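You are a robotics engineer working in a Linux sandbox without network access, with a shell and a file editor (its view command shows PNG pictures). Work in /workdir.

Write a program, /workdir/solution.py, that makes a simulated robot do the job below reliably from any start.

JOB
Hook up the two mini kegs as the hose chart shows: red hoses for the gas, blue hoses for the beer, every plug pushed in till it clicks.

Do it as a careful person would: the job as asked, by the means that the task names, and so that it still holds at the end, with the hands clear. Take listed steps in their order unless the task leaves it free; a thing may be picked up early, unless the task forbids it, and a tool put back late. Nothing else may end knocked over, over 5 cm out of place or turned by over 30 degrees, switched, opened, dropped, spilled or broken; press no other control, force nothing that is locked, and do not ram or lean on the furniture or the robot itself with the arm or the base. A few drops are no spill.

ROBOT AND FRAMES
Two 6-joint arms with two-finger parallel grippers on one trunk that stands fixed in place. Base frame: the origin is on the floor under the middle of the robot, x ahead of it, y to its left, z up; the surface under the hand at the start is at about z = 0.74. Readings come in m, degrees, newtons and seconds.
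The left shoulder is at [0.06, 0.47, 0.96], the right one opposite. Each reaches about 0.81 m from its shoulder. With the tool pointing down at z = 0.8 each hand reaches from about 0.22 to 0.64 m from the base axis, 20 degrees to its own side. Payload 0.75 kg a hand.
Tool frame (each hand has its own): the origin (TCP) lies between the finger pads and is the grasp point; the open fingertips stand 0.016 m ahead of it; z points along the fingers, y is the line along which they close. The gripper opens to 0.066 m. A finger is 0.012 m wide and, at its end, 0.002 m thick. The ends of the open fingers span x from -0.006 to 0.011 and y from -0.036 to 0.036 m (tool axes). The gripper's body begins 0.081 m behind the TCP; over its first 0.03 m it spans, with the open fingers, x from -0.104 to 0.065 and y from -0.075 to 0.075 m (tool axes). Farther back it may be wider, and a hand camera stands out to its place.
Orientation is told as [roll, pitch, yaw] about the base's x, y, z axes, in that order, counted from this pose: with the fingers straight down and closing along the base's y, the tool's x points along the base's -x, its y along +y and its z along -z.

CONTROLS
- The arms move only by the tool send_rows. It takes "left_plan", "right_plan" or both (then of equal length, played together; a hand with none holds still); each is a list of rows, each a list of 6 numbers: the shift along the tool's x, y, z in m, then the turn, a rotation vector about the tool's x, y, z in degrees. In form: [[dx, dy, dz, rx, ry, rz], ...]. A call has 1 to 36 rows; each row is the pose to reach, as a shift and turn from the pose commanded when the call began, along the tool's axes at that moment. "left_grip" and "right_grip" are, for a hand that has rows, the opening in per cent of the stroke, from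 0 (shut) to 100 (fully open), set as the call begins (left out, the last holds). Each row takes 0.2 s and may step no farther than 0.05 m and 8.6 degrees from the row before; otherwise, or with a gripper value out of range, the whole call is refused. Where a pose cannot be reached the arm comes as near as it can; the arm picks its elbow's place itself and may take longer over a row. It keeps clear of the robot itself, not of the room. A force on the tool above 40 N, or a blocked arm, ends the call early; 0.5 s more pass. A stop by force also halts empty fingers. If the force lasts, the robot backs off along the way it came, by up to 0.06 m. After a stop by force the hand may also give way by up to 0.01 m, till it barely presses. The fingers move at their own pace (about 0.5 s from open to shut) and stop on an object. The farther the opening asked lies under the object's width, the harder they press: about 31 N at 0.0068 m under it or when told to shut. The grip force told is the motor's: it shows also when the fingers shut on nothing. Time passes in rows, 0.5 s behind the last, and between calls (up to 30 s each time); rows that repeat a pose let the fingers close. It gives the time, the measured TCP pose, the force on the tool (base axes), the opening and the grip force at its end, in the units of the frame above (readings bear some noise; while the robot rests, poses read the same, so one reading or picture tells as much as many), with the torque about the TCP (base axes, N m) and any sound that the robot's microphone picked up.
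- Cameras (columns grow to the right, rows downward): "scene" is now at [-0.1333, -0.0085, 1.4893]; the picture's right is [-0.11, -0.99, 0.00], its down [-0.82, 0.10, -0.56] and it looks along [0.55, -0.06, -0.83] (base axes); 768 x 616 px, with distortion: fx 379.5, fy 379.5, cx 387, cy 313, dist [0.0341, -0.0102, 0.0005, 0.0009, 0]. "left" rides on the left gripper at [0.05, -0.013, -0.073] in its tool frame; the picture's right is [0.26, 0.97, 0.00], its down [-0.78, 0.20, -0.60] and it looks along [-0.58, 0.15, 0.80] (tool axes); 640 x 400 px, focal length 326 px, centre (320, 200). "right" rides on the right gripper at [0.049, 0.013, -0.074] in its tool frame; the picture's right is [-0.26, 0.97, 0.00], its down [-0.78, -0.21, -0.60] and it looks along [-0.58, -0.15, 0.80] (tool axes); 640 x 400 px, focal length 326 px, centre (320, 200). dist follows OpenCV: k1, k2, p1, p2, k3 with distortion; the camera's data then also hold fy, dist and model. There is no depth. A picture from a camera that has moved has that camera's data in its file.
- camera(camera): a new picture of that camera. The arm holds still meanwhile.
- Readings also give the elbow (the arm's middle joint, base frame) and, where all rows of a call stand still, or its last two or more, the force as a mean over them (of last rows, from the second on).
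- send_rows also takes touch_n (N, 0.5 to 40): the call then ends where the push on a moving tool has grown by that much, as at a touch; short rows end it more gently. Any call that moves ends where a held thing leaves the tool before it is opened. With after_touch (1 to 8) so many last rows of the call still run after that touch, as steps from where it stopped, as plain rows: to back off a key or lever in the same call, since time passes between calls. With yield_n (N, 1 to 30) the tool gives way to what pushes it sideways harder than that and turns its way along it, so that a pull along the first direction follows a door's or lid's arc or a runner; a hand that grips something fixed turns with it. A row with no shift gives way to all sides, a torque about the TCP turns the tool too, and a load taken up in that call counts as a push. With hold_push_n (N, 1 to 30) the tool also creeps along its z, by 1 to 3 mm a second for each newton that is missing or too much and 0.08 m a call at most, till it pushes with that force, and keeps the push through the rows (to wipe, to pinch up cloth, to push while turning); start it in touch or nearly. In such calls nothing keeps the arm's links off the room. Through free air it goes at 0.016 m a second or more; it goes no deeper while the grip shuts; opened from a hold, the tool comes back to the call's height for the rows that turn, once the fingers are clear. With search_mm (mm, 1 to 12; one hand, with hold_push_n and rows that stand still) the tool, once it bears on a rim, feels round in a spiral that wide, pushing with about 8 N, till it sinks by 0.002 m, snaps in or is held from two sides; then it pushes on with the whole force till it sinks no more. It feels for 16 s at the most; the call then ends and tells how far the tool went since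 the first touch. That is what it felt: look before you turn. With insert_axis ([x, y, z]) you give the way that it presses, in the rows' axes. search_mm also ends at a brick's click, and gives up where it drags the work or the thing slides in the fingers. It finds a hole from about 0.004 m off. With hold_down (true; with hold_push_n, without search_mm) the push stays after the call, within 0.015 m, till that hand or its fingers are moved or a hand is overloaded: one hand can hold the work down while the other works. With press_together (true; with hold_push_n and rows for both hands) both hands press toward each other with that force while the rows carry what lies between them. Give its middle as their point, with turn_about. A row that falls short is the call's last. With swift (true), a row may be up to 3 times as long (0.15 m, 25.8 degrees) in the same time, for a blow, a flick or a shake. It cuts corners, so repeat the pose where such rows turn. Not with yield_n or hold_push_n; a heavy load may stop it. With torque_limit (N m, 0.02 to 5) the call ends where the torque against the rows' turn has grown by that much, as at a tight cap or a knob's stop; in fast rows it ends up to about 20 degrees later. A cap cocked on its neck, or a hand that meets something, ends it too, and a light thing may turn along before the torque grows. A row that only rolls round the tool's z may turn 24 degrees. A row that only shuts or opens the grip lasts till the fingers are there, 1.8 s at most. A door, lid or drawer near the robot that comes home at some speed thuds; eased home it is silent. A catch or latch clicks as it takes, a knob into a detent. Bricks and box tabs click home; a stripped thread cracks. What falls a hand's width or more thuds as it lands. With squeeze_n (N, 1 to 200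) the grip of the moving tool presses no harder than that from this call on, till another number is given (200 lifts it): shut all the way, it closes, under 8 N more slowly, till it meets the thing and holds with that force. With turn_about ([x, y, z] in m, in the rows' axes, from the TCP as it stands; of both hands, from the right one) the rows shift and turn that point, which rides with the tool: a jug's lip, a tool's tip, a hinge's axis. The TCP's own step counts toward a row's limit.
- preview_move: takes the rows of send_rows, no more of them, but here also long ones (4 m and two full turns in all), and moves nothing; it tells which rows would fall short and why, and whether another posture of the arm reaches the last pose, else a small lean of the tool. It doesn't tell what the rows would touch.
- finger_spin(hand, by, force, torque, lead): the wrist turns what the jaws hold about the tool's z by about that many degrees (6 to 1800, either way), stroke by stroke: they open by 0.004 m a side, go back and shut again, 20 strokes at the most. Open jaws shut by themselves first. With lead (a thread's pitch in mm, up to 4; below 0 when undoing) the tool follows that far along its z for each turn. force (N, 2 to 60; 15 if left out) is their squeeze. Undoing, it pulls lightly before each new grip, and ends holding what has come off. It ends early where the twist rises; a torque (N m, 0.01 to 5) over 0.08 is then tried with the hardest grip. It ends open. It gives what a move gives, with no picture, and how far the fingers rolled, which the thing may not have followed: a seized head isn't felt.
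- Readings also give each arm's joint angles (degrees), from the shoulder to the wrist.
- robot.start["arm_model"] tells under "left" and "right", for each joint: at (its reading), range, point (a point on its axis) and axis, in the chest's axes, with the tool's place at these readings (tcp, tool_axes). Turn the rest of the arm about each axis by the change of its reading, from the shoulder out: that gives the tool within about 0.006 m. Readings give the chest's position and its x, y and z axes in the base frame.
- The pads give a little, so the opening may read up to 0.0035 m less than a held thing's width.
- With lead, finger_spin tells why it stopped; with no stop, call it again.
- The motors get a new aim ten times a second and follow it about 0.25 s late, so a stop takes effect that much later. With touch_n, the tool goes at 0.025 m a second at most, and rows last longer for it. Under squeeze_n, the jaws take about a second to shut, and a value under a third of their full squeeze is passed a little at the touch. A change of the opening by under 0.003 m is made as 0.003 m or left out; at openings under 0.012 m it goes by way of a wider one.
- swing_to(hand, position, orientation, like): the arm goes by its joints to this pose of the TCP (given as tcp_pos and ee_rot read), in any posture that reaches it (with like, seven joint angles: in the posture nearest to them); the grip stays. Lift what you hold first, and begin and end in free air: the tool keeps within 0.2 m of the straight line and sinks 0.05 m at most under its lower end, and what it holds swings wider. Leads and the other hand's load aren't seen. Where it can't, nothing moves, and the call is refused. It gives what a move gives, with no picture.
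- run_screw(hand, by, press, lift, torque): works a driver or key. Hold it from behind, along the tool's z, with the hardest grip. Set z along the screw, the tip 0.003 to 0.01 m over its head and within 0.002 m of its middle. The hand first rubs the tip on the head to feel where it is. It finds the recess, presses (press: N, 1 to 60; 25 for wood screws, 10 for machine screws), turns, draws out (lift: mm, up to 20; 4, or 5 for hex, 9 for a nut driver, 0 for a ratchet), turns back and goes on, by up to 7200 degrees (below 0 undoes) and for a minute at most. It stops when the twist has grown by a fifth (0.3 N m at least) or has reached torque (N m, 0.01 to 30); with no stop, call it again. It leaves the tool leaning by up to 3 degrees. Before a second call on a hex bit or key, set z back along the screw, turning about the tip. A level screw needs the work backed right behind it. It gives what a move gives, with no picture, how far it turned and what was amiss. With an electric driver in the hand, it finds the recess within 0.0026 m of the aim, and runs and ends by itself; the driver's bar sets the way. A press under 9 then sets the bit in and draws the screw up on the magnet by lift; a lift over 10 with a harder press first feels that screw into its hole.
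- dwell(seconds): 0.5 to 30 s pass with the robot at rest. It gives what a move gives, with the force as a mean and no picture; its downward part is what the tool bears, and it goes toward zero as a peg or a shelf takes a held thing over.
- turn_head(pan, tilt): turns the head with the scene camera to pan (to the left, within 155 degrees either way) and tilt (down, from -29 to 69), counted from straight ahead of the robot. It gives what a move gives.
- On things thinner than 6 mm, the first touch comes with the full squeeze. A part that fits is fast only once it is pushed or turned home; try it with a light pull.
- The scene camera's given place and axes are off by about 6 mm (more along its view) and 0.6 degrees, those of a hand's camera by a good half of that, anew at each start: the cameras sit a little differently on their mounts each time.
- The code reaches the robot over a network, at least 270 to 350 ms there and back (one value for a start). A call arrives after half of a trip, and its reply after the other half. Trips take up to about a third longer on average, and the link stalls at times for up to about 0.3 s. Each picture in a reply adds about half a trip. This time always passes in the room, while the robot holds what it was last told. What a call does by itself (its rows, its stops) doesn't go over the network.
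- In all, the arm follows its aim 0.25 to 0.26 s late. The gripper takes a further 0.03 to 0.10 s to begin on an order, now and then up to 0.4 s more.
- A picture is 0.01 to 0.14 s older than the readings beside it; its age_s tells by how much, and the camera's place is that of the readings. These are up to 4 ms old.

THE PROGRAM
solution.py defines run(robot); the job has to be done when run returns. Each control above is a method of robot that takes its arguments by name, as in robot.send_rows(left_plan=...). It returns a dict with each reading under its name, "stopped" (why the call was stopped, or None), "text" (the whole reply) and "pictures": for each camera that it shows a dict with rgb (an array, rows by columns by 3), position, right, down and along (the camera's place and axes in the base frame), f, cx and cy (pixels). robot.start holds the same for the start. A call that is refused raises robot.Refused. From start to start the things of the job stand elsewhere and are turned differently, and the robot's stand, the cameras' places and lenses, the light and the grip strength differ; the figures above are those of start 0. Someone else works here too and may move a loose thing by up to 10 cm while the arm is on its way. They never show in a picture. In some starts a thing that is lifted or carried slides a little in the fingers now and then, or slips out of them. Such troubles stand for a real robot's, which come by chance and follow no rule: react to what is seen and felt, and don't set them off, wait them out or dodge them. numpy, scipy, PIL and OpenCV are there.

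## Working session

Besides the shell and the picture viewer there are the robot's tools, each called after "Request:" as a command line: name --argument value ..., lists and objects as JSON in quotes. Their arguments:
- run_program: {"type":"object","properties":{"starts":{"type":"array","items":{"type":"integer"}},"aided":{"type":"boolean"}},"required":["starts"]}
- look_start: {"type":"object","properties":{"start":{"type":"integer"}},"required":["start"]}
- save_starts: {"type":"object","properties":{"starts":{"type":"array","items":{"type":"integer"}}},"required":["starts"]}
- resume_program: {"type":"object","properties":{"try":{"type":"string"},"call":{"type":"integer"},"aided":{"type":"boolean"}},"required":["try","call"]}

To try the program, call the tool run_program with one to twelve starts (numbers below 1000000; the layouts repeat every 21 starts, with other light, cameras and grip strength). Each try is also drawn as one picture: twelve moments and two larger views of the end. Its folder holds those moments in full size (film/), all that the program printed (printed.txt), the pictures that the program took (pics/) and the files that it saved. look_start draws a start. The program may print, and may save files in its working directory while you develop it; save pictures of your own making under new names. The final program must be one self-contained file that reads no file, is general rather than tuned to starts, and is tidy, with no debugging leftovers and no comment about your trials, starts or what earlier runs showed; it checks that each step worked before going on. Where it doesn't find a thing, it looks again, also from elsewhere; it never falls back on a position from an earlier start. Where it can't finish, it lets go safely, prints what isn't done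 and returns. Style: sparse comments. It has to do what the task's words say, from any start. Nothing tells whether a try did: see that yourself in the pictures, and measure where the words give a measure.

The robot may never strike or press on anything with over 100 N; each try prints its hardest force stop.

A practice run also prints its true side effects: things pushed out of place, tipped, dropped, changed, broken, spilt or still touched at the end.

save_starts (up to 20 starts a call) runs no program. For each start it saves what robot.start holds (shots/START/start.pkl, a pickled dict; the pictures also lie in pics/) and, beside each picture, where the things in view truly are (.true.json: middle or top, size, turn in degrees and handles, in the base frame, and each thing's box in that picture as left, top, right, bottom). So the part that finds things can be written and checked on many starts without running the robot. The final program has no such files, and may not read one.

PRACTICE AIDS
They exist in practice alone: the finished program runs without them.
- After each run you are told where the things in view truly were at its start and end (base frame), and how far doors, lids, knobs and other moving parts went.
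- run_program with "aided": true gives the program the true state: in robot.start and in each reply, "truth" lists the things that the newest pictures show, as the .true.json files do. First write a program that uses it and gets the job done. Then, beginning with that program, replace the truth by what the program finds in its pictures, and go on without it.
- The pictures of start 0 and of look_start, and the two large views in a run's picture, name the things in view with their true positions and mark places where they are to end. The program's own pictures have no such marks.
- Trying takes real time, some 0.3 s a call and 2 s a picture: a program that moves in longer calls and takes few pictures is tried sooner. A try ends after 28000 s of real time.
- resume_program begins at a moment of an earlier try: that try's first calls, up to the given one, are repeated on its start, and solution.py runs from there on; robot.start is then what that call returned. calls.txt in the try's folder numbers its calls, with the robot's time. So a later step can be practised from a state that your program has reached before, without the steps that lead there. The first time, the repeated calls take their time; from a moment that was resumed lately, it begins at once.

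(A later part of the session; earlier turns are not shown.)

View /workdir/v/m.png

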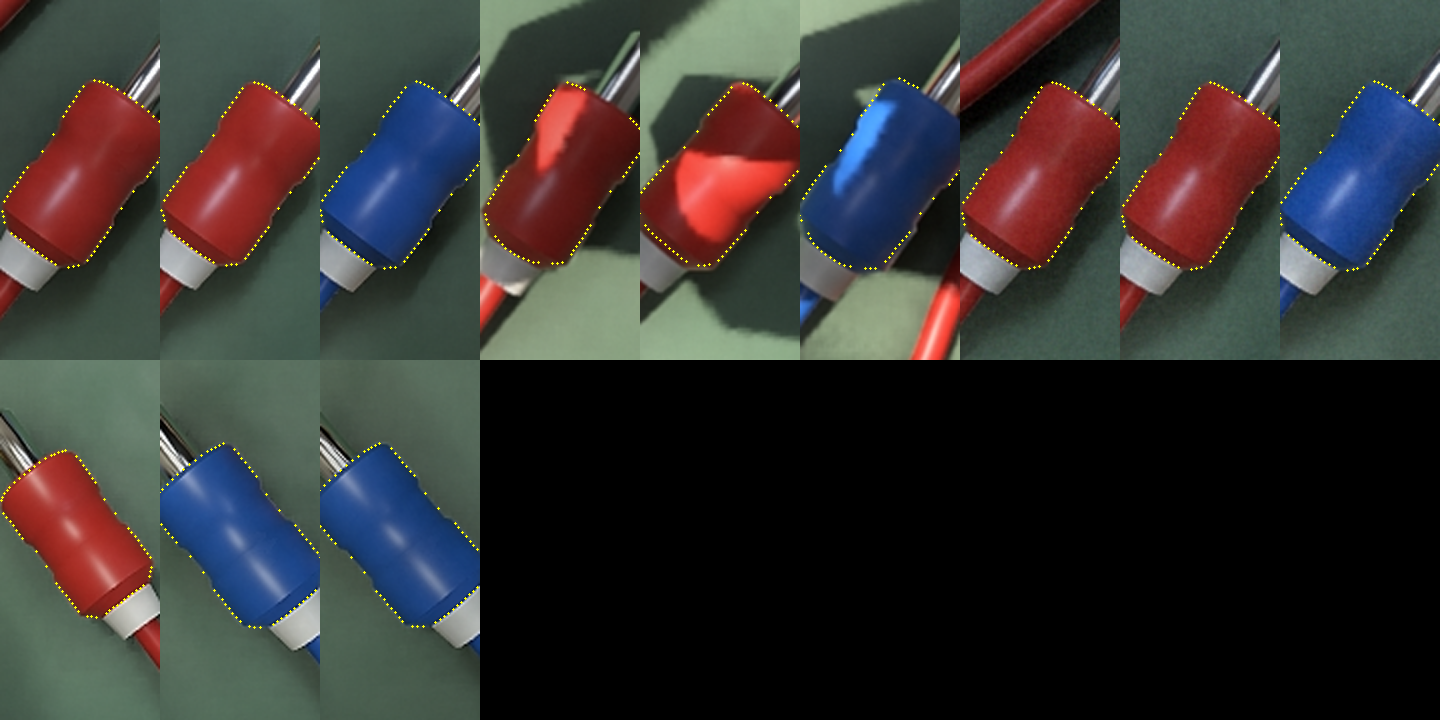

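```bash
cd /workdir; ls; ls dev; wc -l dev/*.py; cat dev/p_base.py dev/p_view.py
```

```text
dev
pics
runs
shots
solution.py
start0
v
an1.py
an2.py
an3.py
core0.py
d_job.py
e1.py
e2.py
e3.py
e4.py
e5.py
e6.py
fits.pkl
geo.py
mont.py
p_arm.py
p_base.py
p_view.py
t1.py
t2.py
t3.py
   20 dev/an1.py
   20 dev/an2.py
   20 dev/an3.py
   68 dev/core0.py
   71 dev/d_job.py
   20 dev/e1.py
   39 dev/e2.py
   25 dev/e3.py
   23 dev/e4.py
   11 dev/e5.py
   24 dev/e6.py
   20 dev/geo.py
   16 dev/mont.py
  122 dev/p_arm.py
   43 dev/p_base.py
  237 dev/p_view.py
   21 dev/t1.py
   13 dev/t2.py
   17 dev/t3.py
  830 total
"""Hooks up two mini kegs: three red gas hoses and two blue beer hoses, as on the hose chart."""
import itertools

import cv2
import numpy as np
from scipy import ndimage, sparse
from scipy.sparse.csgraph import dijkstra
from scipy.spatial.transform import Rotation

UP = np.array([0.0, 0.0, 1.0])
TOOL_DOWN = np.diag([-1.0, 1.0, -1.0])
BENCH = 0.74


def norm(v):
    return np.linalg.norm(v, axis=-1)


def unit(v):
    v = np.asarray(v, float)
    return v / np.maximum(norm(v), 1e-12)[..., None]


def rot(vector):
    return cv2.Rodrigues(np.asarray(vector, float))[0]


def rotvec(R):
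    return Rotation.from_matrix(R).as_rotvec()


def angle(a, b):
    return np.degrees(np.arccos(np.clip(np.sum(unit(a) * unit(b), -1), -1, 1)))


def turn_onto(a, b):
    return rot(unit(np.cross(a, b)) * np.radians(angle(a, b)))


def across(d):
    a = unit(np.cross(d, UP if abs(d[2]) < 0.9 else [1.0, 0, 0]))
    return a, np.cross(d, a)


# ---------------------------------------------------------------- pictures

class View:
    """A picture with its camera, and maps of how red and how blue each pixel is."""

    def __init__(self, pic):
        self.rgb = np.asarray(pic['rgb'], np.float32)
        self.pos = np.array(pic['position'], float)
        self.R = Rotation.from_matrix(np.column_stack([pic['right'], pic['down'], pic['along']])).as_matrix()
        self.f = float(pic['f'])
        self.K = np.array([[self.f, 0, pic['cx']], [0, pic.get('fy', self.f), pic['cy']], [0, 0, 1.0]])
        self.K[:2, 2] -= 0.5
        self.dist = np.array(pic.get('dist', np.zeros(5)), float)
        self.smooth = cv2.GaussianBlur(self.rgb, (0, 0), 0.7)
        self.colour = {colour: tint(self.smooth, colour) for colour in ('red', 'blue')}

    def project(self, points):
        c = (np.asarray(points, float) - self.pos) @ self.R
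        z = np.maximum(c[..., 2], 1e-3)
        x, y = c[..., 0] / z, c[..., 1] / z
        if self.dist.any():
            k1, k2, p1, p2, k3 = self.dist[:5]
            r2 = np.minimum(x * x + y * y, 3.0)
            g = 1 + r2 * (k1 + r2 * (k2 + r2 * k3))
            x, y = (x * g + 2 * p1 * x * y + p2 * (r2 + 2 * x * x), y * g + 2 * p2 * x * y + p1 * (r2 + 2 * y * y))
        return np.stack([self.K[0, 0] * x + self.K[0, 2], self.K[1, 1] * y + self.K[1, 2]], -1)

    def rays(self, uv):
        uv = np.asarray(uv, float)
        n = cv2.undistortPoints(uv.reshape(-1, 1, 2), self.K, self.dist).reshape(uv.shape)
        return unit(np.concatenate([n, np.ones(n.shape[:-1] + (1,))], -1) @ self.R.T)

    def at_height(self, uv, z):
        d = self.rays(uv)
        return self.pos + d * ((z - self.pos[2]) / d[..., 2])[..., None]

    def depth(self, points):
        return (np.asarray(points) - self.pos) @ self.R[:, 2]

    def shows(self, uv, margin=0):
        h, w = self.rgb.shape[:2]
        return ((uv >= margin) & (uv <= np.array([w, h]) - 1 - margin)).all(-1)


def tint(rgb, colour):
    """How surely pixels have the hoses' red or blue, from 0 to 1."""
    r, g, b = rgb[..., 0], rgb[..., 1], rgb[..., 2]
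    if colour == 'red':
        strength = (r - g - 1.2 * np.abs(g - b)) / (r + g + 20)
    else:
        strength = np.minimum(b - r, 2.2 * (b - g)) / (b + r + 20)
    return np.clip((strength - 0.08) / 0.24, 0, 1)


def sample(image, uv):
    flat = np.asarray(uv, np.float32).reshape(-1, 2)
    parts = [cv2.remap(image, flat[None, i:i + 30000], None, cv2.INTER_LINEAR, borderMode=cv2.BORDER_REPLICATE)[0]
             for i in range(0, len(flat), 30000)]
    return np.concatenate(parts).reshape(uv.shape[:-1] + image.shape[2:])


def find_edges(view, colour, uv, normal, reach):
    """Along each normal: where the colour ends, and how clear that edge is (0 to 1)."""
    t = np.arange(-reach - 3, reach + 3.01, 0.5)
    rgb = sample(view.smooth, uv[:, None] + t[None, :, None] * normal[:, None])
    s = tint(rgb, colour)
    total = np.cumsum(np.pad(s, ((0, 0), (1, 0))), 1)
    i = np.arange(6, len(t) - 6)
    step = ((total[:, i] - total[:, i - 6]) - (total[:, i + 7] - total[:, i + 1])) / 6
    k = i[np.argmax(step * (1 - 0.3 * (t[i] / (reach + 1)) ** 2), 1)]
    n = np.arange(len(uv))
    window = rgb[n[:, None], k[:, None] + np.arange(-6, 7)]
    inner, outer = window[:, :3].mean(1), window[:, -3:].mean(1)
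    jump = inner - outer
    share = np.sum((window[:, 2:-2] - outer[:, None]) * jump[:, None], -1) / (np.sum(jump ** 2, -1)[:, None] + 1)
    offset = t[k] - 2.25 + 0.5 * np.clip(share, 0, 1).sum(1)
    return offset, np.clip(step[n, k - 6], 0, 1) * view.shows(uv + offset[:, None] * normal, 2)


def fit_outline(view, colour, outline, centre, axis, sd_axis, reach):
    """Moves a model with a centre and an axis till its outline lies on the colour's edges."""
    prior, score = axis, 0.0
    stiff = np.r_[np.full(3, 1 / 0.01), np.full(2, 1 / np.radians(sd_axis))] ** 2
    for reach in (reach, reach, max(2, reach // 2), max(2, reach // 3), 2, 2):
        if view.depth(centre) < 0.04:
            return centre, axis, 0.0
        points, normal = outline(view, centre, axis)
        uv = view.project(points)
        offset, clear = find_edges(view, colour, uv, normal, reach)
        a, b = across(axis)
        arm = points - centre
        moves = [np.broadcast_to(e, arm.shape) for e in np.eye(3)] + [np.cross(a, arm), np.cross(b, arm)]
        J = np.column_stack([np.sum((view.project(points + 1e-5 * m) - uv) * normal, 1) for m in moves]) / 1e-5
        back = np.cross(axis, prior)
        pull = stiff * np.r_[0, 0, 0, back @ a, back @ b]
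        x = np.zeros(5)
        for scale in (2 * reach, reach, reach / 2, reach / 3):
            w = 4 * clear ** 2 / (1 + ((offset - J @ x) / scale) ** 2) ** 2 / reach
            x = np.linalg.solve(J.T @ (J * w[:, None]) + np.diag(stiff), J.T @ (w * offset) + pull)
        centre, axis = centre + x[:3], rot(x[3] * a + x[4] * b) @ axis
        score = np.mean((clear > 0.4) / (1 + (offset - J @ x) ** 4))
    return centre, axis, float(score)


# A plug, as (place along the axis, radius) from the middle of its coloured body towards the tip.
FRONT = np.array([(0.0145, 0.0084), (0.0139, 0.009)])
SHOULDER = np.array([(-0.0118, 0.009), (-0.0145, 0.0062)])
COLLAR_RADIUS, WAIST_RADIUS, STEM_RADIUS, TIP = 0.0056, 0.0085, 0.004, 0.0295
RING_RADII = 0.011, 0.0055


def plug_outline(view, centre, axis):
    """Points on the border of a plug's coloured body as the camera sees it, with outward normals."""
    eye = view.pos - centre
    e1 = unit(eye - (eye @ axis) * axis)
    e2 = np.cross(axis, e1)
    distance = max(eye @ e1, 0.012)

    def end(circles, t, way, halves):
        s = np.repeat(circles[:, 0], len(halves))[:, None]
        h2 = np.repeat(circles[:, 1], len(halves))[:, None] ** 2 - t ** 2
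        h = np.sqrt(np.abs(h2)) * np.tile(halves, len(circles))[:, None]
        k = np.argmax(np.where(h2 > 0, way * (s - eye @ axis) / (distance - h), -1e9), 0)
        return s[k] * axis + h[k, np.arange(len(t)), None] * e1 + t[:, None] * e2

    lines = []
    chamfer = np.linspace(*SHOULDER, 12)
    for side in (1, -1):
        for s0, s1, r, n in ((-0.0108, -0.0038, 0.009, 8), (0, 0.0035, WAIST_RADIUS, 2), (0.007, 0.013, 0.009, 7)):
            lines.append(np.linspace(s0, s1, n)[:, None] * axis + r * r / distance * e1
                         + side * r * np.sqrt(1 - (r / distance) ** 2) * e2)
        lines.append(end(FRONT, side * np.linspace(0.0048, 0.0078, 5), 1, (1, -1)))
        lines.append(end(chamfer, side * np.linspace(0.0068, 0.0082, 3), -1, (1, -1)))
    lines.append(end(np.array([SHOULDER[0], (SHOULDER[1, 0], COLLAR_RADIUS)]), np.linspace(-0.0046, 0.0046, 11), -1, (1,)))
    if eye @ axis < FRONT[0, 0]:
        lines.append(end(FRONT, np.linspace(-0.0036, 0.0036, 7), 1, (1, -1)))
    points = centre + np.vstack(lines)
    normal = np.vstack([unit(np.gradient(view.project(centre + line), axis=0))[:, ::-1] * [1, -1] for line in lines])
    return points, normal * np.sign(np.sum(normal * (view.project(points) - view.project(centre)), 1))[:, None]


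def ring_outline(view, centre, axis):
    a, b = across(axis)
    points, normals = [], []
    for r, n, sign in ((RING_RADII[0], 64, 1), (RING_RADII[1], 20, -1)):
        phi = np.arange(n)[:, None] * 2 * np.pi / n
        out = np.cos(phi) * a + np.sin(phi) * b
        p = centre + r * out
        uv = view.project(p)
        normal = unit(view.project(p + 1e-5 * np.cross(axis, out)) - uv)[:, ::-1] * [1, -1]
        points.append(p)
        normals.append(normal * sign * np.sign(np.sum(normal * (uv - view.project(centre)), 1))[:, None])
    return np.vstack(points), np.vstack(normals)


def grid_points(view, centre, radius, step, depths):
    """Places round a guess: across the line of sight on a grid, along it at shares of the distance."""
    ray = centre - view.pos
    a, b = across(unit(ray))
    t = np.arange(-radius, radius + 1e-9, step)
    u, v = [w.ravel() for w in np.meshgrid(t, t)]
    near = np.hypot(u, v) <= radius
    plane = ray + u[near, None] * a + v[near, None] * b
    return view.pos + np.concatenate([plane * share for share in depths])


def best_apart(view, places, scores, count, least, apart):
    """Indices of the best-scoring places that lie apart in the picture."""
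    uv, scores, found = view.project(places), scores.copy(), []
    while len(found) < count and scores.max() > least:
        found.append(scores.argmax())
        scores[norm(uv - uv[found[-1]]) < apart * view.f / view.depth(places[found[-1]])] = -9
    return found


def template_score(view, colour, places, parts):
    """Weighted sum over parts (weight, offsets) of the colour found at each place plus the offsets."""
    uv = view.project(places)
    middle = places.mean(0)
    scale = (view.depth(middle) / view.depth(places))[:, None, None]
    total = 0
    for weight, offsets in parts:
        shift = view.project(middle + offsets) - view.project(middle)
        total = total + weight * sample(view.colour[colour], uv[:, None] + scale * shift).mean(1)
    return total * view.shows(uv)


def find_rings(view, colour, guess, axis, radius):
    """Socket rings near a guess, as (centre, axis, score)."""
    a, b = across(axis)
    phi = np.arange(16)[:, None] * np.pi / 8
    circle = np.cos(phi) * a + np.sin(phi) * b
    parts = [(1, 0.0083 * circle), (-0.8, 0.0135 * circle), (-0.5, 0.0025 * circle[::4])]
    spread = min(0.3, radius / norm(guess - view.pos))
    places = grid_points(view, guess, radius, 0.001, 1 + spread * np.linspace(-1, 1, 5))
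    scores = template_score(view, colour, places, parts)
    return [fit_outline(view, colour, ring_outline, places[i], axis, 4, 4)
            for i in best_apart(view, places, scores, 4, 0.25, 0.008)]


def plug_template(ray, axis):
    side = unit(np.cross(axis, ray))
    along = np.cross(ray, side)
    sin, cos = axis @ along, abs(axis @ ray)
    half = 0.0135 * sin + 0.0075 * cos

    def at(s, t):
        return np.array([a * along + b * side for a in s for b in t])

    return [(1, at(np.linspace(-0.7, 0.7, 4) * half, (-0.0062, 0.0062))),
            (-0.7, at(np.linspace(-0.7, 0.7, 3) * half, (-0.0115, 0.0115))),
            (-0.3, at((half + 0.004,), (-0.006, 0, 0.006))),
            (-0.3, at((-0.0175 * sin - 0.005 * cos,), (-0.003, 0.003))),
            (0.2, at((-0.026 * sin - 0.005 * cos, -0.032 * sin - 0.005 * cos), (0,)))]


def find_plugs(view, colour, guess, axis, radius, sd_axis):
    """Plugs near a guess, as (centre, axis, score). The axis points to the tip."""
    ray = unit(guess - view.pos)
    spread = min(0.3, radius / norm(guess - view.pos))
    places = grid_points(view, guess, radius, 0.002, 1 + spread * np.linspace(-1, 1, 5))
    places = places[sample(cv2.blur(view.colour[colour], (9, 9)), view.project(places)) > 0.3]
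    if not len(places):
        return []
    turns = np.radians(np.arange(-min(2 * sd_axis, 165), min(2 * sd_axis, 180) + 1, 15))
    axes = [rot(ray * t) @ axis for t in turns - turns[np.abs(turns).argmin()]]
    scores = np.array([template_score(view, colour, places, plug_template(ray, a)) for a in axes])
    found = []
    for i in best_apart(view, places, scores.max(0), 3, 0.45, 0.012):
        a = axes[scores[:, i].argmax()]
        reach = max(3, int(0.0028 * view.f / view.depth(places[i])))
        tips = (0,) if sd_axis < 12 else (0, -0.45, 0.45)
        found.append(max((fit_outline(view, colour, plug_outline, places[i], rot(unit(np.cross(a, ray)) * t) @ a,
                                      sd_axis, reach) for t in tips), key=lambda fit: fit[2]))
    return found
```

```bash
cd /workdir; cat dev/p_arm.py dev/d_job.py dev/e5.py dev/e6.py
```

```text
# ---------------------------------------------------------------- arms

JOINTS = [0, 1, 3, 4, 5, 6]
STIFFNESS = np.array([160.0, 220.0, 370.0, 35.0, 105.0, 12.0])


class Arm:
    """Kinematics and motion of one arm. It keeps track of the pose that was last commanded."""

    def __init__(self, job, side):
        self.job, self.side = job, side
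        start = job.robot.start
        model = start['arm_model'][side]
        at = np.radians(model['at'])[JOINTS]
        self.range = np.radians(model['range'])[JOINTS]
        points = np.array(model['point'])[JOINTS] + start['chest position']
        axes = unit(model['axis'])[JOINTS]
        tcp = np.array(model['tcp']) + start['chest position']
        self.shoulder = points[1]
        upper, fore = points[2] - points[1], points[4] - points[2]
        self.lengths = norm(upper), norm(fore), norm(tcp - points[4])
        out = unit((points[4] - points[1]) * [1, 1, 0])
        side_axis = np.cross(UP, out)
        self.signs = np.sign([axes[0] @ UP, axes[1] @ side_axis, axes[2] @ side_axis, axes[3] @ fore,
                              axes[4] @ side_axis, axes[5] @ (tcp - points[4])])
        self.zero = np.zeros(6)
        self.zero = at - self.joints_for(tcp, Rotation.from_matrix(np.transpose(model['tool_axes'])).as_matrix())
        self.aim = None

    def chain(self, q):
        """Joint places, joint axes and the tool's pose."""
        a = (q - self.zero) * self.signs
        X, Y = np.eye(3)[:2]
        base = rot(UP * a[0])
        upper = base @ rot(Y * a[1])
        fore = upper @ rot(Y * a[2])
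        roll = fore @ rot(X * a[3])
        hand = roll @ rot(Y * a[4]) @ rot(X * a[5])
        elbow = self.shoulder + upper[:, 0] * self.lengths[0]
        wrist = elbow + fore[:, 0] * self.lengths[1]
        places = np.array([self.shoulder, self.shoulder, elbow, wrist, wrist, wrist])
        axes = np.array([UP, base[:, 1], base[:, 1], fore[:, 0], roll[:, 1], hand[:, 0]]) * self.signs[:, None]
        return places, axes, wrist + hand[:, 0] * self.lengths[2], hand[:, ::-1] * [-1, 1, 1]

    def pose_for(self, q):
        return self.chain(q)[2:]

    def joints_for(self, p, R):
        """The elbow-up, wrist-down solution, or None out of reach."""
        l1, l2, l3 = self.lengths
        w = p - R[:, 2] * l3 - self.shoulder
        d = norm(w)
        if not 0.1 < d < l1 + l2:
            return None
        yaw = np.arctan2(w[1], w[0])
        lift = -np.arctan2(w[2], np.hypot(w[0], w[1])) - np.arccos((l1 * l1 + d * d - l2 * l2) / (2 * l1 * d))
        bend = np.pi - np.arccos((l1 * l1 + l2 * l2 - d * d) / (2 * l1 * l2))
        M = (rot(UP * yaw) @ rot([0, lift + bend, 0])).T @ (R * [-1, 1, 1])[:, ::-1]
        wrist = np.arctan2(M[1, 0], -M[2, 0]), np.arccos(np.clip(M[0, 0], -1, 1)), np.arctan2(M[0, 1], M[0, 2])
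        return np.r_[yaw, lift, bend, wrist] * self.signs + self.zero

    def jacobian(self, q):
        places, axes, p, _ = self.chain(q)
        return np.cross(axes, p - places).T

    def reading(self, name):
        return self.job.state[f'{self.side}_{name}']

    @property
    def pose(self):
        turn = Rotation.from_euler('xyz', self.reading('ee_rot'), degrees=True).as_matrix()
        return np.array(self.reading('tcp_pos'), float), turn @ TOOL_DOWN

    @property
    def q(self):
        q = self.joints_for(*self.pose)
        return np.radians(self.reading('joint angles'))[JOINTS] if q is None else q

    def slack(self, q):
        """Middle and half width of the band in which a joint's aim can move while friction holds the joint."""
        reach = norm((self.pose_for(q)[0] - self.shoulder)[:2])
        middle = np.array([0, -2.6 * reach, -0.35, 0, 0, 0]) * self.signs
        return np.radians(middle), np.radians([0.17, 0.25 + 1.5 * reach, 0.42, 0.22, 0.3, 0.22])

    def swing(self, p, R):
        orientation = Rotation.from_matrix(R @ TOOL_DOWN).as_euler('xyz', degrees=True)
        self.job.call('swing_to', hand=self.side, position=list(p), orientation=list(orientation))
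        self.aim = np.array(p, float), R

    def send(self, poses, grip=None, **options):
        """Runs through commanded poses; returns why it was stopped, if it was."""
        for i in range(0, len(poses), 36):
            p0, R0 = self.aim
            rows = [[*R0.T @ (p - p0), *np.degrees(rotvec(R0.T @ R))] for p, R in poses[i:i + 36]]
            options[f'{self.side}_plan'] = rows
            if grip is not None:
                options[f'{self.side}_grip'] = grip
            reply = self.job.call('send_rows', **options)
            self.aim = poses[i:i + 36][-1]
            if reply['stopped']:
                self.aim = self.pose
                return reply['stopped']
        return None

    def drive(self, q, step=0.03, rest=2, **options):
        """Takes the joints' aim to q in a straight line."""
        q0 = self.joints_for(*self.aim)
        p, R = self.pose_for(q)
        n = int(max(norm(p - self.aim[0]) / step, np.degrees(norm(rotvec(self.aim[1].T @ R))) / 6)) + 1
        poses = [self.pose_for(q0 + (q - q0) * (i + 1) / n) for i in range(n)]
        return self.send(poses + poses[-1:] * rest, **options)

    def nudge(self, p, R, **options):
        """A short, exact move: each joint's aim is led past the friction that holds the joint back."""
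        q, goal = self.q, self.joints_for(p, R)
        middle, half = self.slack(goal)
        lead = self.joints_for(*self.aim) - q
        edge = middle + half * np.sign(goal - q)
        share = np.clip(np.abs(goal - q) / np.radians(0.08), 0, 1)
        return self.drive(goal + lead + share * (edge - lead), **options)

import pickle,time
np.set_printoptions(precision=4, suppress=True, linewidth=200)
def pick_rot(az, tilt):
    d = np.array([np.cos(az), np.sin(az), 0])
    z = -UP * np.cos(tilt) + d * np.sin(tilt); x = d * np.cos(tilt) + UP * np.sin(tilt)
    return np.column_stack([x, np.cross(z, x), z])
def fwd_rot(az, a): return pick_rot(az + np.pi, -a)
class J:
    def __init__(s, robot):
        s.robot=robot; s.state=robot.start; s.log=[]; s.n=0
        s.L=Arm(s,'left'); s.R=Arm(s,'right')
    def call(s,name,**kw):
        s.state=getattr(s.robot,name)(**kw); return s.state
    def look(s,c,tag):
        r=s.robot.camera(camera=c); r=dict(r); r['state']=dict(s.state)
        pickle.dump(r,open(f'{tag}_{c}.pkl','wb')); cv2.imwrite(f'{tag}_{c}.png', r['pictures'][c]['rgb'][:, :, ::-1])
        s.truth=r.get('truth'); return View(r['pictures'][c])
    def show(s,a,tag='',p=None):
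        print(tag,s.state['clock'],'p',a.pose[0],'err',None if p is None else ((a.pose[0]-p)*1000).round(1),'lead',np.degrees(a.joints_for(*a.aim)-a.q).round(2),'F',a.reading('wrist_force'),a.reading('grip_width'),s.state['stopped'],s.state.get('sound',''))
def blobfit(v,colour,c,d):
    uv=v.project(c); m=(v.tint[colour]>0.2).astype(np.uint8)
    dt=cv2.distanceTransform(m,cv2.DIST_L2,5); yy,xx=np.mgrid[:400,:640]; w=dt*(np.hypot(xx-uv[0],yy-uv[1])<70)
    k=int(w.max()*1.3)|1
    o=cv2.morphologyEx(m,cv2.MORPH_OPEN,cv2.getStructuringElement(cv2.MORPH_ELLIPSE,(k,k)))
    n,lab=cv2.connectedComponents(o); l=lab.flat[w.argmax()]
    c=v.pos+v.rays((xx[lab==l].mean(),yy[lab==l].mean()))*v.f*0.009/w.max()
    return fit_outline(v,colour,plug_outline,c,d,(10,6,4,2,2,2),d,10)
def ringfit(v,colour,c,n=UP):
    m=(v.tint[colour]>0.2).astype(np.uint8); k,lab,st,ce=cv2.connectedComponentsWithStats(m)
    uv=v.project(c); best=None
    for i in range(1,k):
        if st[i,4]<80 or norm(ce[i]-uv)>70: continue
        r=v.rays(ce[i]); c1=v.pos+r*(v.f*0.021/st[i,2])/(r@v.R[:,2])
        if norm(c1-c)>0.05: continue
        f=fit_outline(v,colour,ring_outline,c1,n,(6,4,2,2,2),n,10)
        if best is None or f[2]>best[2]: best=f
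    return best
def dpick(j,A,colour,c,d,tag):
    R=pick_rot(np.arctan2(d[1],d[0]),np.radians(30))
    A.swing(c+[0,0,0.13],R); A.nudge(c+[0,0,0.05],R,grip=55)
    c,d,s=blobfit(j.look(A.side,tag+'a'),colour,c,d); print('plug',c,d,s)
    R=pick_rot(np.arctan2(d[1],d[0]),np.radians(30)); off=R@[0.003,0,0.010]
    A.nudge(c-off+[0,0,0.018],R)
    c,d,s=blobfit(j.look(A.side,tag+'b'),colour,c,d); print('plug',c,d,s)
    A.nudge(c-off-[0,0,0.002],R,step=0.008); j.show(A,'down')
    A.send([A.aim]*4,grip=0); j.show(A,'shut')
    A.nudge(A.pose[0]+[0,0,0.08],R)
    p,R=A.pose; c,d,s=blobfit(j.look(A.side,tag+'c'),colour,p+off,d); print('held',(c-p)@R,d@R,s)
    return (c-p)@R,d@R
def dinsert(j,A,colour,ct,dt,sock,az,tag):
    n=UP; R=fwd_rot(az,1.0); R=turn_onto(R@dt,-n)@R; fw=np.array([np.cos(az),np.sin(az),0])
    A.swing(sock-0.06*fw+0.09*UP,R)
    for i,(back,h) in enumerate(((0.02,0.02),(0,0.012),(0,0.007),(0,0.003))):
        R=turn_onto(R@dt,-n)@R; p=sock-back*fw+h*n-R@(ct+TIP*dt)
        A.nudge(p,R); j.show(A,'hover',p)
        v=j.look(A.side,tag+str(i)); p,R1=A.pose
        c,d,s=fit_outline(v,colour,plug_outline,p+R1@ct,R1@dt,(6,4,2,2,2),R1@dt,4); ct,dt=(c-p)@R1,d@R1
        f=ringfit(v,colour,sock,n)
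        if f and f[2]>0.5: sock,n=f[:2]
        print('  held',ct,dt,round(s,2),'ring',f,'tip-ring',(c+TIP*d-sock)*1000,[(t['centre'],t['tilt']) for t in j.truth if 'plug' in t['name'] and norm(np.array(t['centre'])-c)<0.03])
    p=sock-R@(ct+TIP*dt)
    A.nudge(p-0.001*n,R,step=0.003); j.show(A,'touch',p)
    for F in (5,10,15,20,25,28):
        q=A.q; pp=p+n*((A.pose[0]-p)@n-0.002); g=A.joints_for(pp,R); mid,half=A.slack(g)
        A.drive(g+mid+half*np.sign(A.joints_for(pp-0.005*n,R)-g)+A.jacobian(g).T@(-F*n)/STIFFNESS,step=0.004)
        j.show(A,'push %d'%F,p); print([k for k in j.state if 'left_' not in k and 'right_' not in k][6:])
        if 'click' in j.state['text']: print(j.state['text'][-300:]); break
    v=j.look(A.side,tag+'in'); print([(t['centre'],t['tilt']) for t in j.truth if 'plug' in t['name'] and norm(np.array(t['centre'])-c)<0.04])
    A.nudge(*A.pose); A.send([A.aim]*3,grip=55); j.look(A.side,tag+'open')
    A.nudge(A.pose[0]-0.07*fw+0.03*UP,R); j.look(A.side,tag+'back')
    A.nudge(A.pose[0]-0.1*fw+0.08*UP,R)
def run(robot):
    j=J(robot); L,R=j.L,j.R
    R.swing([0.25,-0.45,1.1],TOOL_DOWN)
    ct,dt=dpick(j,L,'red',np.array([0.413,0.242,0.749]),np.array([0,1.,0]),'p1')
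    L.swing([0.42,0.22,0.93], pick_rot(np.radians(170), 0))
    dinsert(j,L,'red',ct,dt,np.array([0.57,0.208,0.822]),0,'i1')
    L.swing([0.25,0.45,1.1],TOOL_DOWN); j.look('scene','s1')
    ct,dt=dpick(j,R,'blue',np.array([0.349,-0.435,0.749]),np.array([0,-1.,0]),'p2')
    R.swing([0.42,-0.42,1.0], pick_rot(np.radians(-140), 0))
    dinsert(j,R,'blue',ct,dt,np.array([0.58,-0.435,0.9]),1.0,'i2')
    R.swing([0.25,-0.45,1.1],TOOL_DOWN); j.look('scene','s2')
def run(robot):
    j=J(robot); L,R=j.L,j.R; rng=np.random.default_rng(0)
    T=robot.start['truth']; pl=[t for t in T if 'plug' in t['name']]
    L.swing([0.25,0.45,1.1],TOOL_DOWN); R.swing([0.25,-0.45,1.1],TOOL_DOWN); j.look('scene','s')
    h=[t for t in T+j.truth if 'handle' in t['name']]
    o=np.array(h[0]['centre'])-[0.528,-0.355 if 'pale' in h[0]['name'] else -0.435,0.895]
    n=0
    for A,k,sg in ((L,0,1),(R,1,-1)):
        for i in ((0,6,8) if sg<0 else ()):
            c=np.array(pl[i+k]['centre']); d=unit(c-pl[i+1-k]['centre']); az=np.arctan2(d[1],d[0])
            for hh,t in ((0.15,0.2),(0.07,0.5),(0.035,0.45)):
                Rr=pick_rot(az+sg*rng.uniform(0,0.5),t-rng.uniform(0,0.5)*(hh>0.05))
                try: A.swing(c+[0,0,hh]-d*0.015,Rr)
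                except robot.Refused as e: continue
                j.look(A.side,'p%02d'%n); n+=1
            A.nudge(A.pose[0]+[0,0,0.08],A.pose[1])
        A.swing([0.35,0.25*sg,1.05],TOOL_DOWN)
        views={1:[((0.42,0.24,1.0),0,0.3),((0.46,0.2,0.97),0,0.2),((0.5,0.15,0.9),-0.3,0.8),((0.50,0.27,0.96),0.0,0.9),((0.46,0.03,1.0),-0.5,0.5),((0.5,0.0,0.98),-0.5,0.9),((0.40,0.1,0.9),0,0.6)],
               -1:[((0.44,-0.38,1.02),0,0.2),((0.52,-0.39,1.0),0.0,0.4),((0.55,-0.45,0.97),1.0,0.8),((0.52,-0.52,0.93),1.2,0.7),((0.42,-0.38,0.9),0,0.7),((0.5,-0.23,0.98),0.4,0.9),((0.42,-0.15,1.02),0.4,0.4)]}[sg]
        for p,az,t in views:
            try: A.swing(np.array(p)+o,fwd_rot(az,t))
            except robot.Refused as e: continue
            j.look(A.side,'r%02d'%n); n+=1
        A.swing([0.25,0.45*sg,1.1],TOOL_DOWN)
```

View /workdir/start0/pics/000_scene.png

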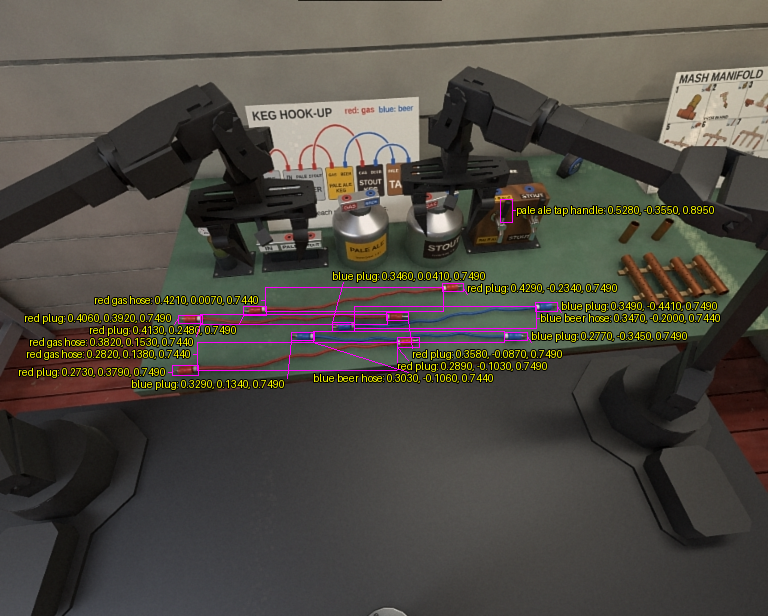

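```bash
cd /workdir; cat dev/t1.py dev/t3.py dev/mont.py; ls runs runs/009_start* | head -80; python3 -c "
import json
for t in json.load(open('shots/0/pics/000_scene.true.json')): print(t)
" | cut -c1-330; ls shots/0/pics
```

```text
exec(open('p_base.py').read()+open('p_view.py').read())
import pickle,time
np.set_printoptions(precision=4, suppress=True, linewidth=160)
def ld(f): return View(list(pickle.load(open('../runs/'+f+'.pkl','rb'))['pictures'].values())[0])
def draw(v,pts,c,half=(60,75),sc=3):
    uv=v.project(pts);c=np.round(v.project(c)).astype(int)
    im=np.pad(v.rgb,((200,200),(200,200),(0,0)))[c[1]-half[1]+200:c[1]+half[1]+200,c[0]-half[0]+200:c[0]+half[0]+200,::-1].astype(np.uint8)
    im=cv2.resize(im,None,fx=sc,fy=sc,interpolation=cv2.INTER_CUBIC)
    for p in (uv-c+half+0.5)*sc-0.5: cv2.circle(im,tuple(np.round(p).astype(int)),1,(0,255,255),-1)
    return im
if __name__=='__main__':
  ims=[]
  for f,uv,Z,d in (('004_start0/a_left',(303,160),0.135,(0,1,0)),('004_start0/b_left',(312,200),0.11,(0,1,0)),('005_start0/d_left',(310,175),0.098,(0,1,0)),('005_start0/h_left',(310,175),0.098,(0,0,-1))):
    v=ld(f); c=v.pos+v.rays(uv)*Z; d=np.array(d,float); t=time.time()
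    c,d,s=fit_outline(v,'red',plug_outline,c,d,(10,6,4,2,2,2),d,20)
    print(f,c,d,s,(c-v.pos)@v.R,d@v.R,time.time()-t)
    p,n=plug_outline(v,c,d); ims.append(draw(v,np.vstack([p,c+TIP*d,c-0.0202*d]),c,(50,110)))
  v=ld('005_start0/h_left'); c=v.pos+v.rays((355,46))*0.12
  c,d,s=fit_outline(v,'red',ring_outline,c,UP,(6,4,2,2,2),UP,10); print(c,d,s)
  ims.append(draw(v,ring_outline(v,c,d)[0],c,(50,110)))
  cv2.imwrite('../v/m.png',np.hstack(ims))
exec(open('t1.py').read().split("if __name__")[0])
import glob
data=[];ims=[]
for f in sorted(glob.glob('../runs/009_*/p*.pkl')+glob.glob('../runs/010_*/p*.pkl')):
    r=pickle.load(open(f,'rb')); cam=list(r['pictures'])[0]; v=View(r['pictures'][cam]); tcp=np.array(r['state'][cam+'_tcp_pos'])
    T=r['truth']; P=[t for t in T if 'plug' in t['name']]
    if not P: continue
    t=min(P,key=lambda t:norm((np.array(t['centre'])-tcp)[:2])); c=np.array(t['centre']); d=np.array([0.1,1 if cam=='left' else -1,0]); d=unit(d)
    t0=time.time(); fs=find_plugs(v,t['name'].split()[0],c-0.006*d,d,0.03,20); t0=time.time()-t0
    if not fs: print(f,'none'); continue
    b=max(fs,key=lambda f:f[2])
    print(f[8:],t['name'][0],'dist %.3f'%norm(b[0]-v.pos),((b[0]+0.006*b[1]-c)*1000).round(1),b[1].round(2),t['tilt'],[round(f[2],2) for f in fs],'%.2f'%t0)
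    data.append((f,t['name'].split()[0],b)); 
    if norm(b[0]-v.pos)<0.135: ims.append(draw(v,np.vstack([plug_outline(v,*b[:2])[0],b[0]+TIP*b[1]]),b[0],(40,90),2))
pickle.dump(data,open('fits.pkl','wb'))
ims=ims[:18]+[ims[0]*0]*(18-len(ims))
cv2.imwrite('../v/m.png',np.vstack([np.hstack(ims[i:i+9]) for i in (0,9)]))
import sys,cv2,numpy as np
# mont.py out cols scale files...
out,cols,sc=sys.argv[1],int(sys.argv[2]),float(sys.argv[3])
ims=[]
for f in sys.argv[4:]:
    crop=None
    if '@' in f: f,c=f.split('@'); crop=[int(v) for v in c.split(',')]
    im=cv2.imread(f)
    if crop: im=im[crop[1]:crop[3],crop[0]:crop[2]]
    im=cv2.resize(im,None,fx=sc,fy=sc,interpolation=cv2.INTER_CUBIC if sc>1 else cv2.INTER_AREA)
    cv2.putText(im,f.split('/')[-1][:-4],(3,12),0,0.45,(0,255,255),1)
    ims.append(im)
H=max(i.shape[0] for i in ims);W=max(i.shape[1] for i in ims)
ims=[np.pad(i,((0,H-i.shape[0]),(0,W-i.shape[1]),(0,0))) for i in ims]
while len(ims)%cols: ims.append(ims[0]*0)
cv2.imwrite(out,np.vstack([np.hstack(ims[i:i+cols]) for i in range(0,len(ims),cols)]))
runs:
002_start1
003_start0
004_start0
005_start0
006_start0
006_start1
007_start0
008_start0
009_start0
009_start12
009_start8
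010_start0

runs/009_start0:
calls.txt
film
film.png
p00_left.pkl
p00_left.png
p01_left.pkl
p01_left.png
p02_left.pkl
p02_left.png
p03_left.pkl
p03_left.png
p04_left.pkl
p04_left.png
p05_left.pkl
p05_left.png
p06_left.pkl
p06_left.png
p07_left.pkl
p07_left.png
p08_left.pkl
p08_left.png
p09_left.pkl
p09_left.png
p10_left.pkl
p10_left.png
pics
printed.txt
s_scene.pkl
s_scene.png
solution.py

runs/009_start12:
calls.txt
film
film.png
p00_left.pkl
p00_left.png
p01_left.pkl
p01_left.png
p02_left.pkl
p02_left.png
p03_left.pkl
p03_left.png
p04_left.pkl
p04_left.png
p05_left.pkl
p05_left.png
p06_left.pkl
p06_left.png
p07_left.pkl
p07_left.png
p08_left.pkl
p08_left.png
pics
printed.txt
s_scene.pkl
s_scene.png
solution.py

runs/009_start8:
calls.txt
film
film.png
p00_left.pkl
p00_left.png
time_s
things
000_left.json
000_left.png
000_left.true.json
000_right.json
000_right.png
000_right.true.json
000_scene.json
000_scene.png
000_scene.true.json
```

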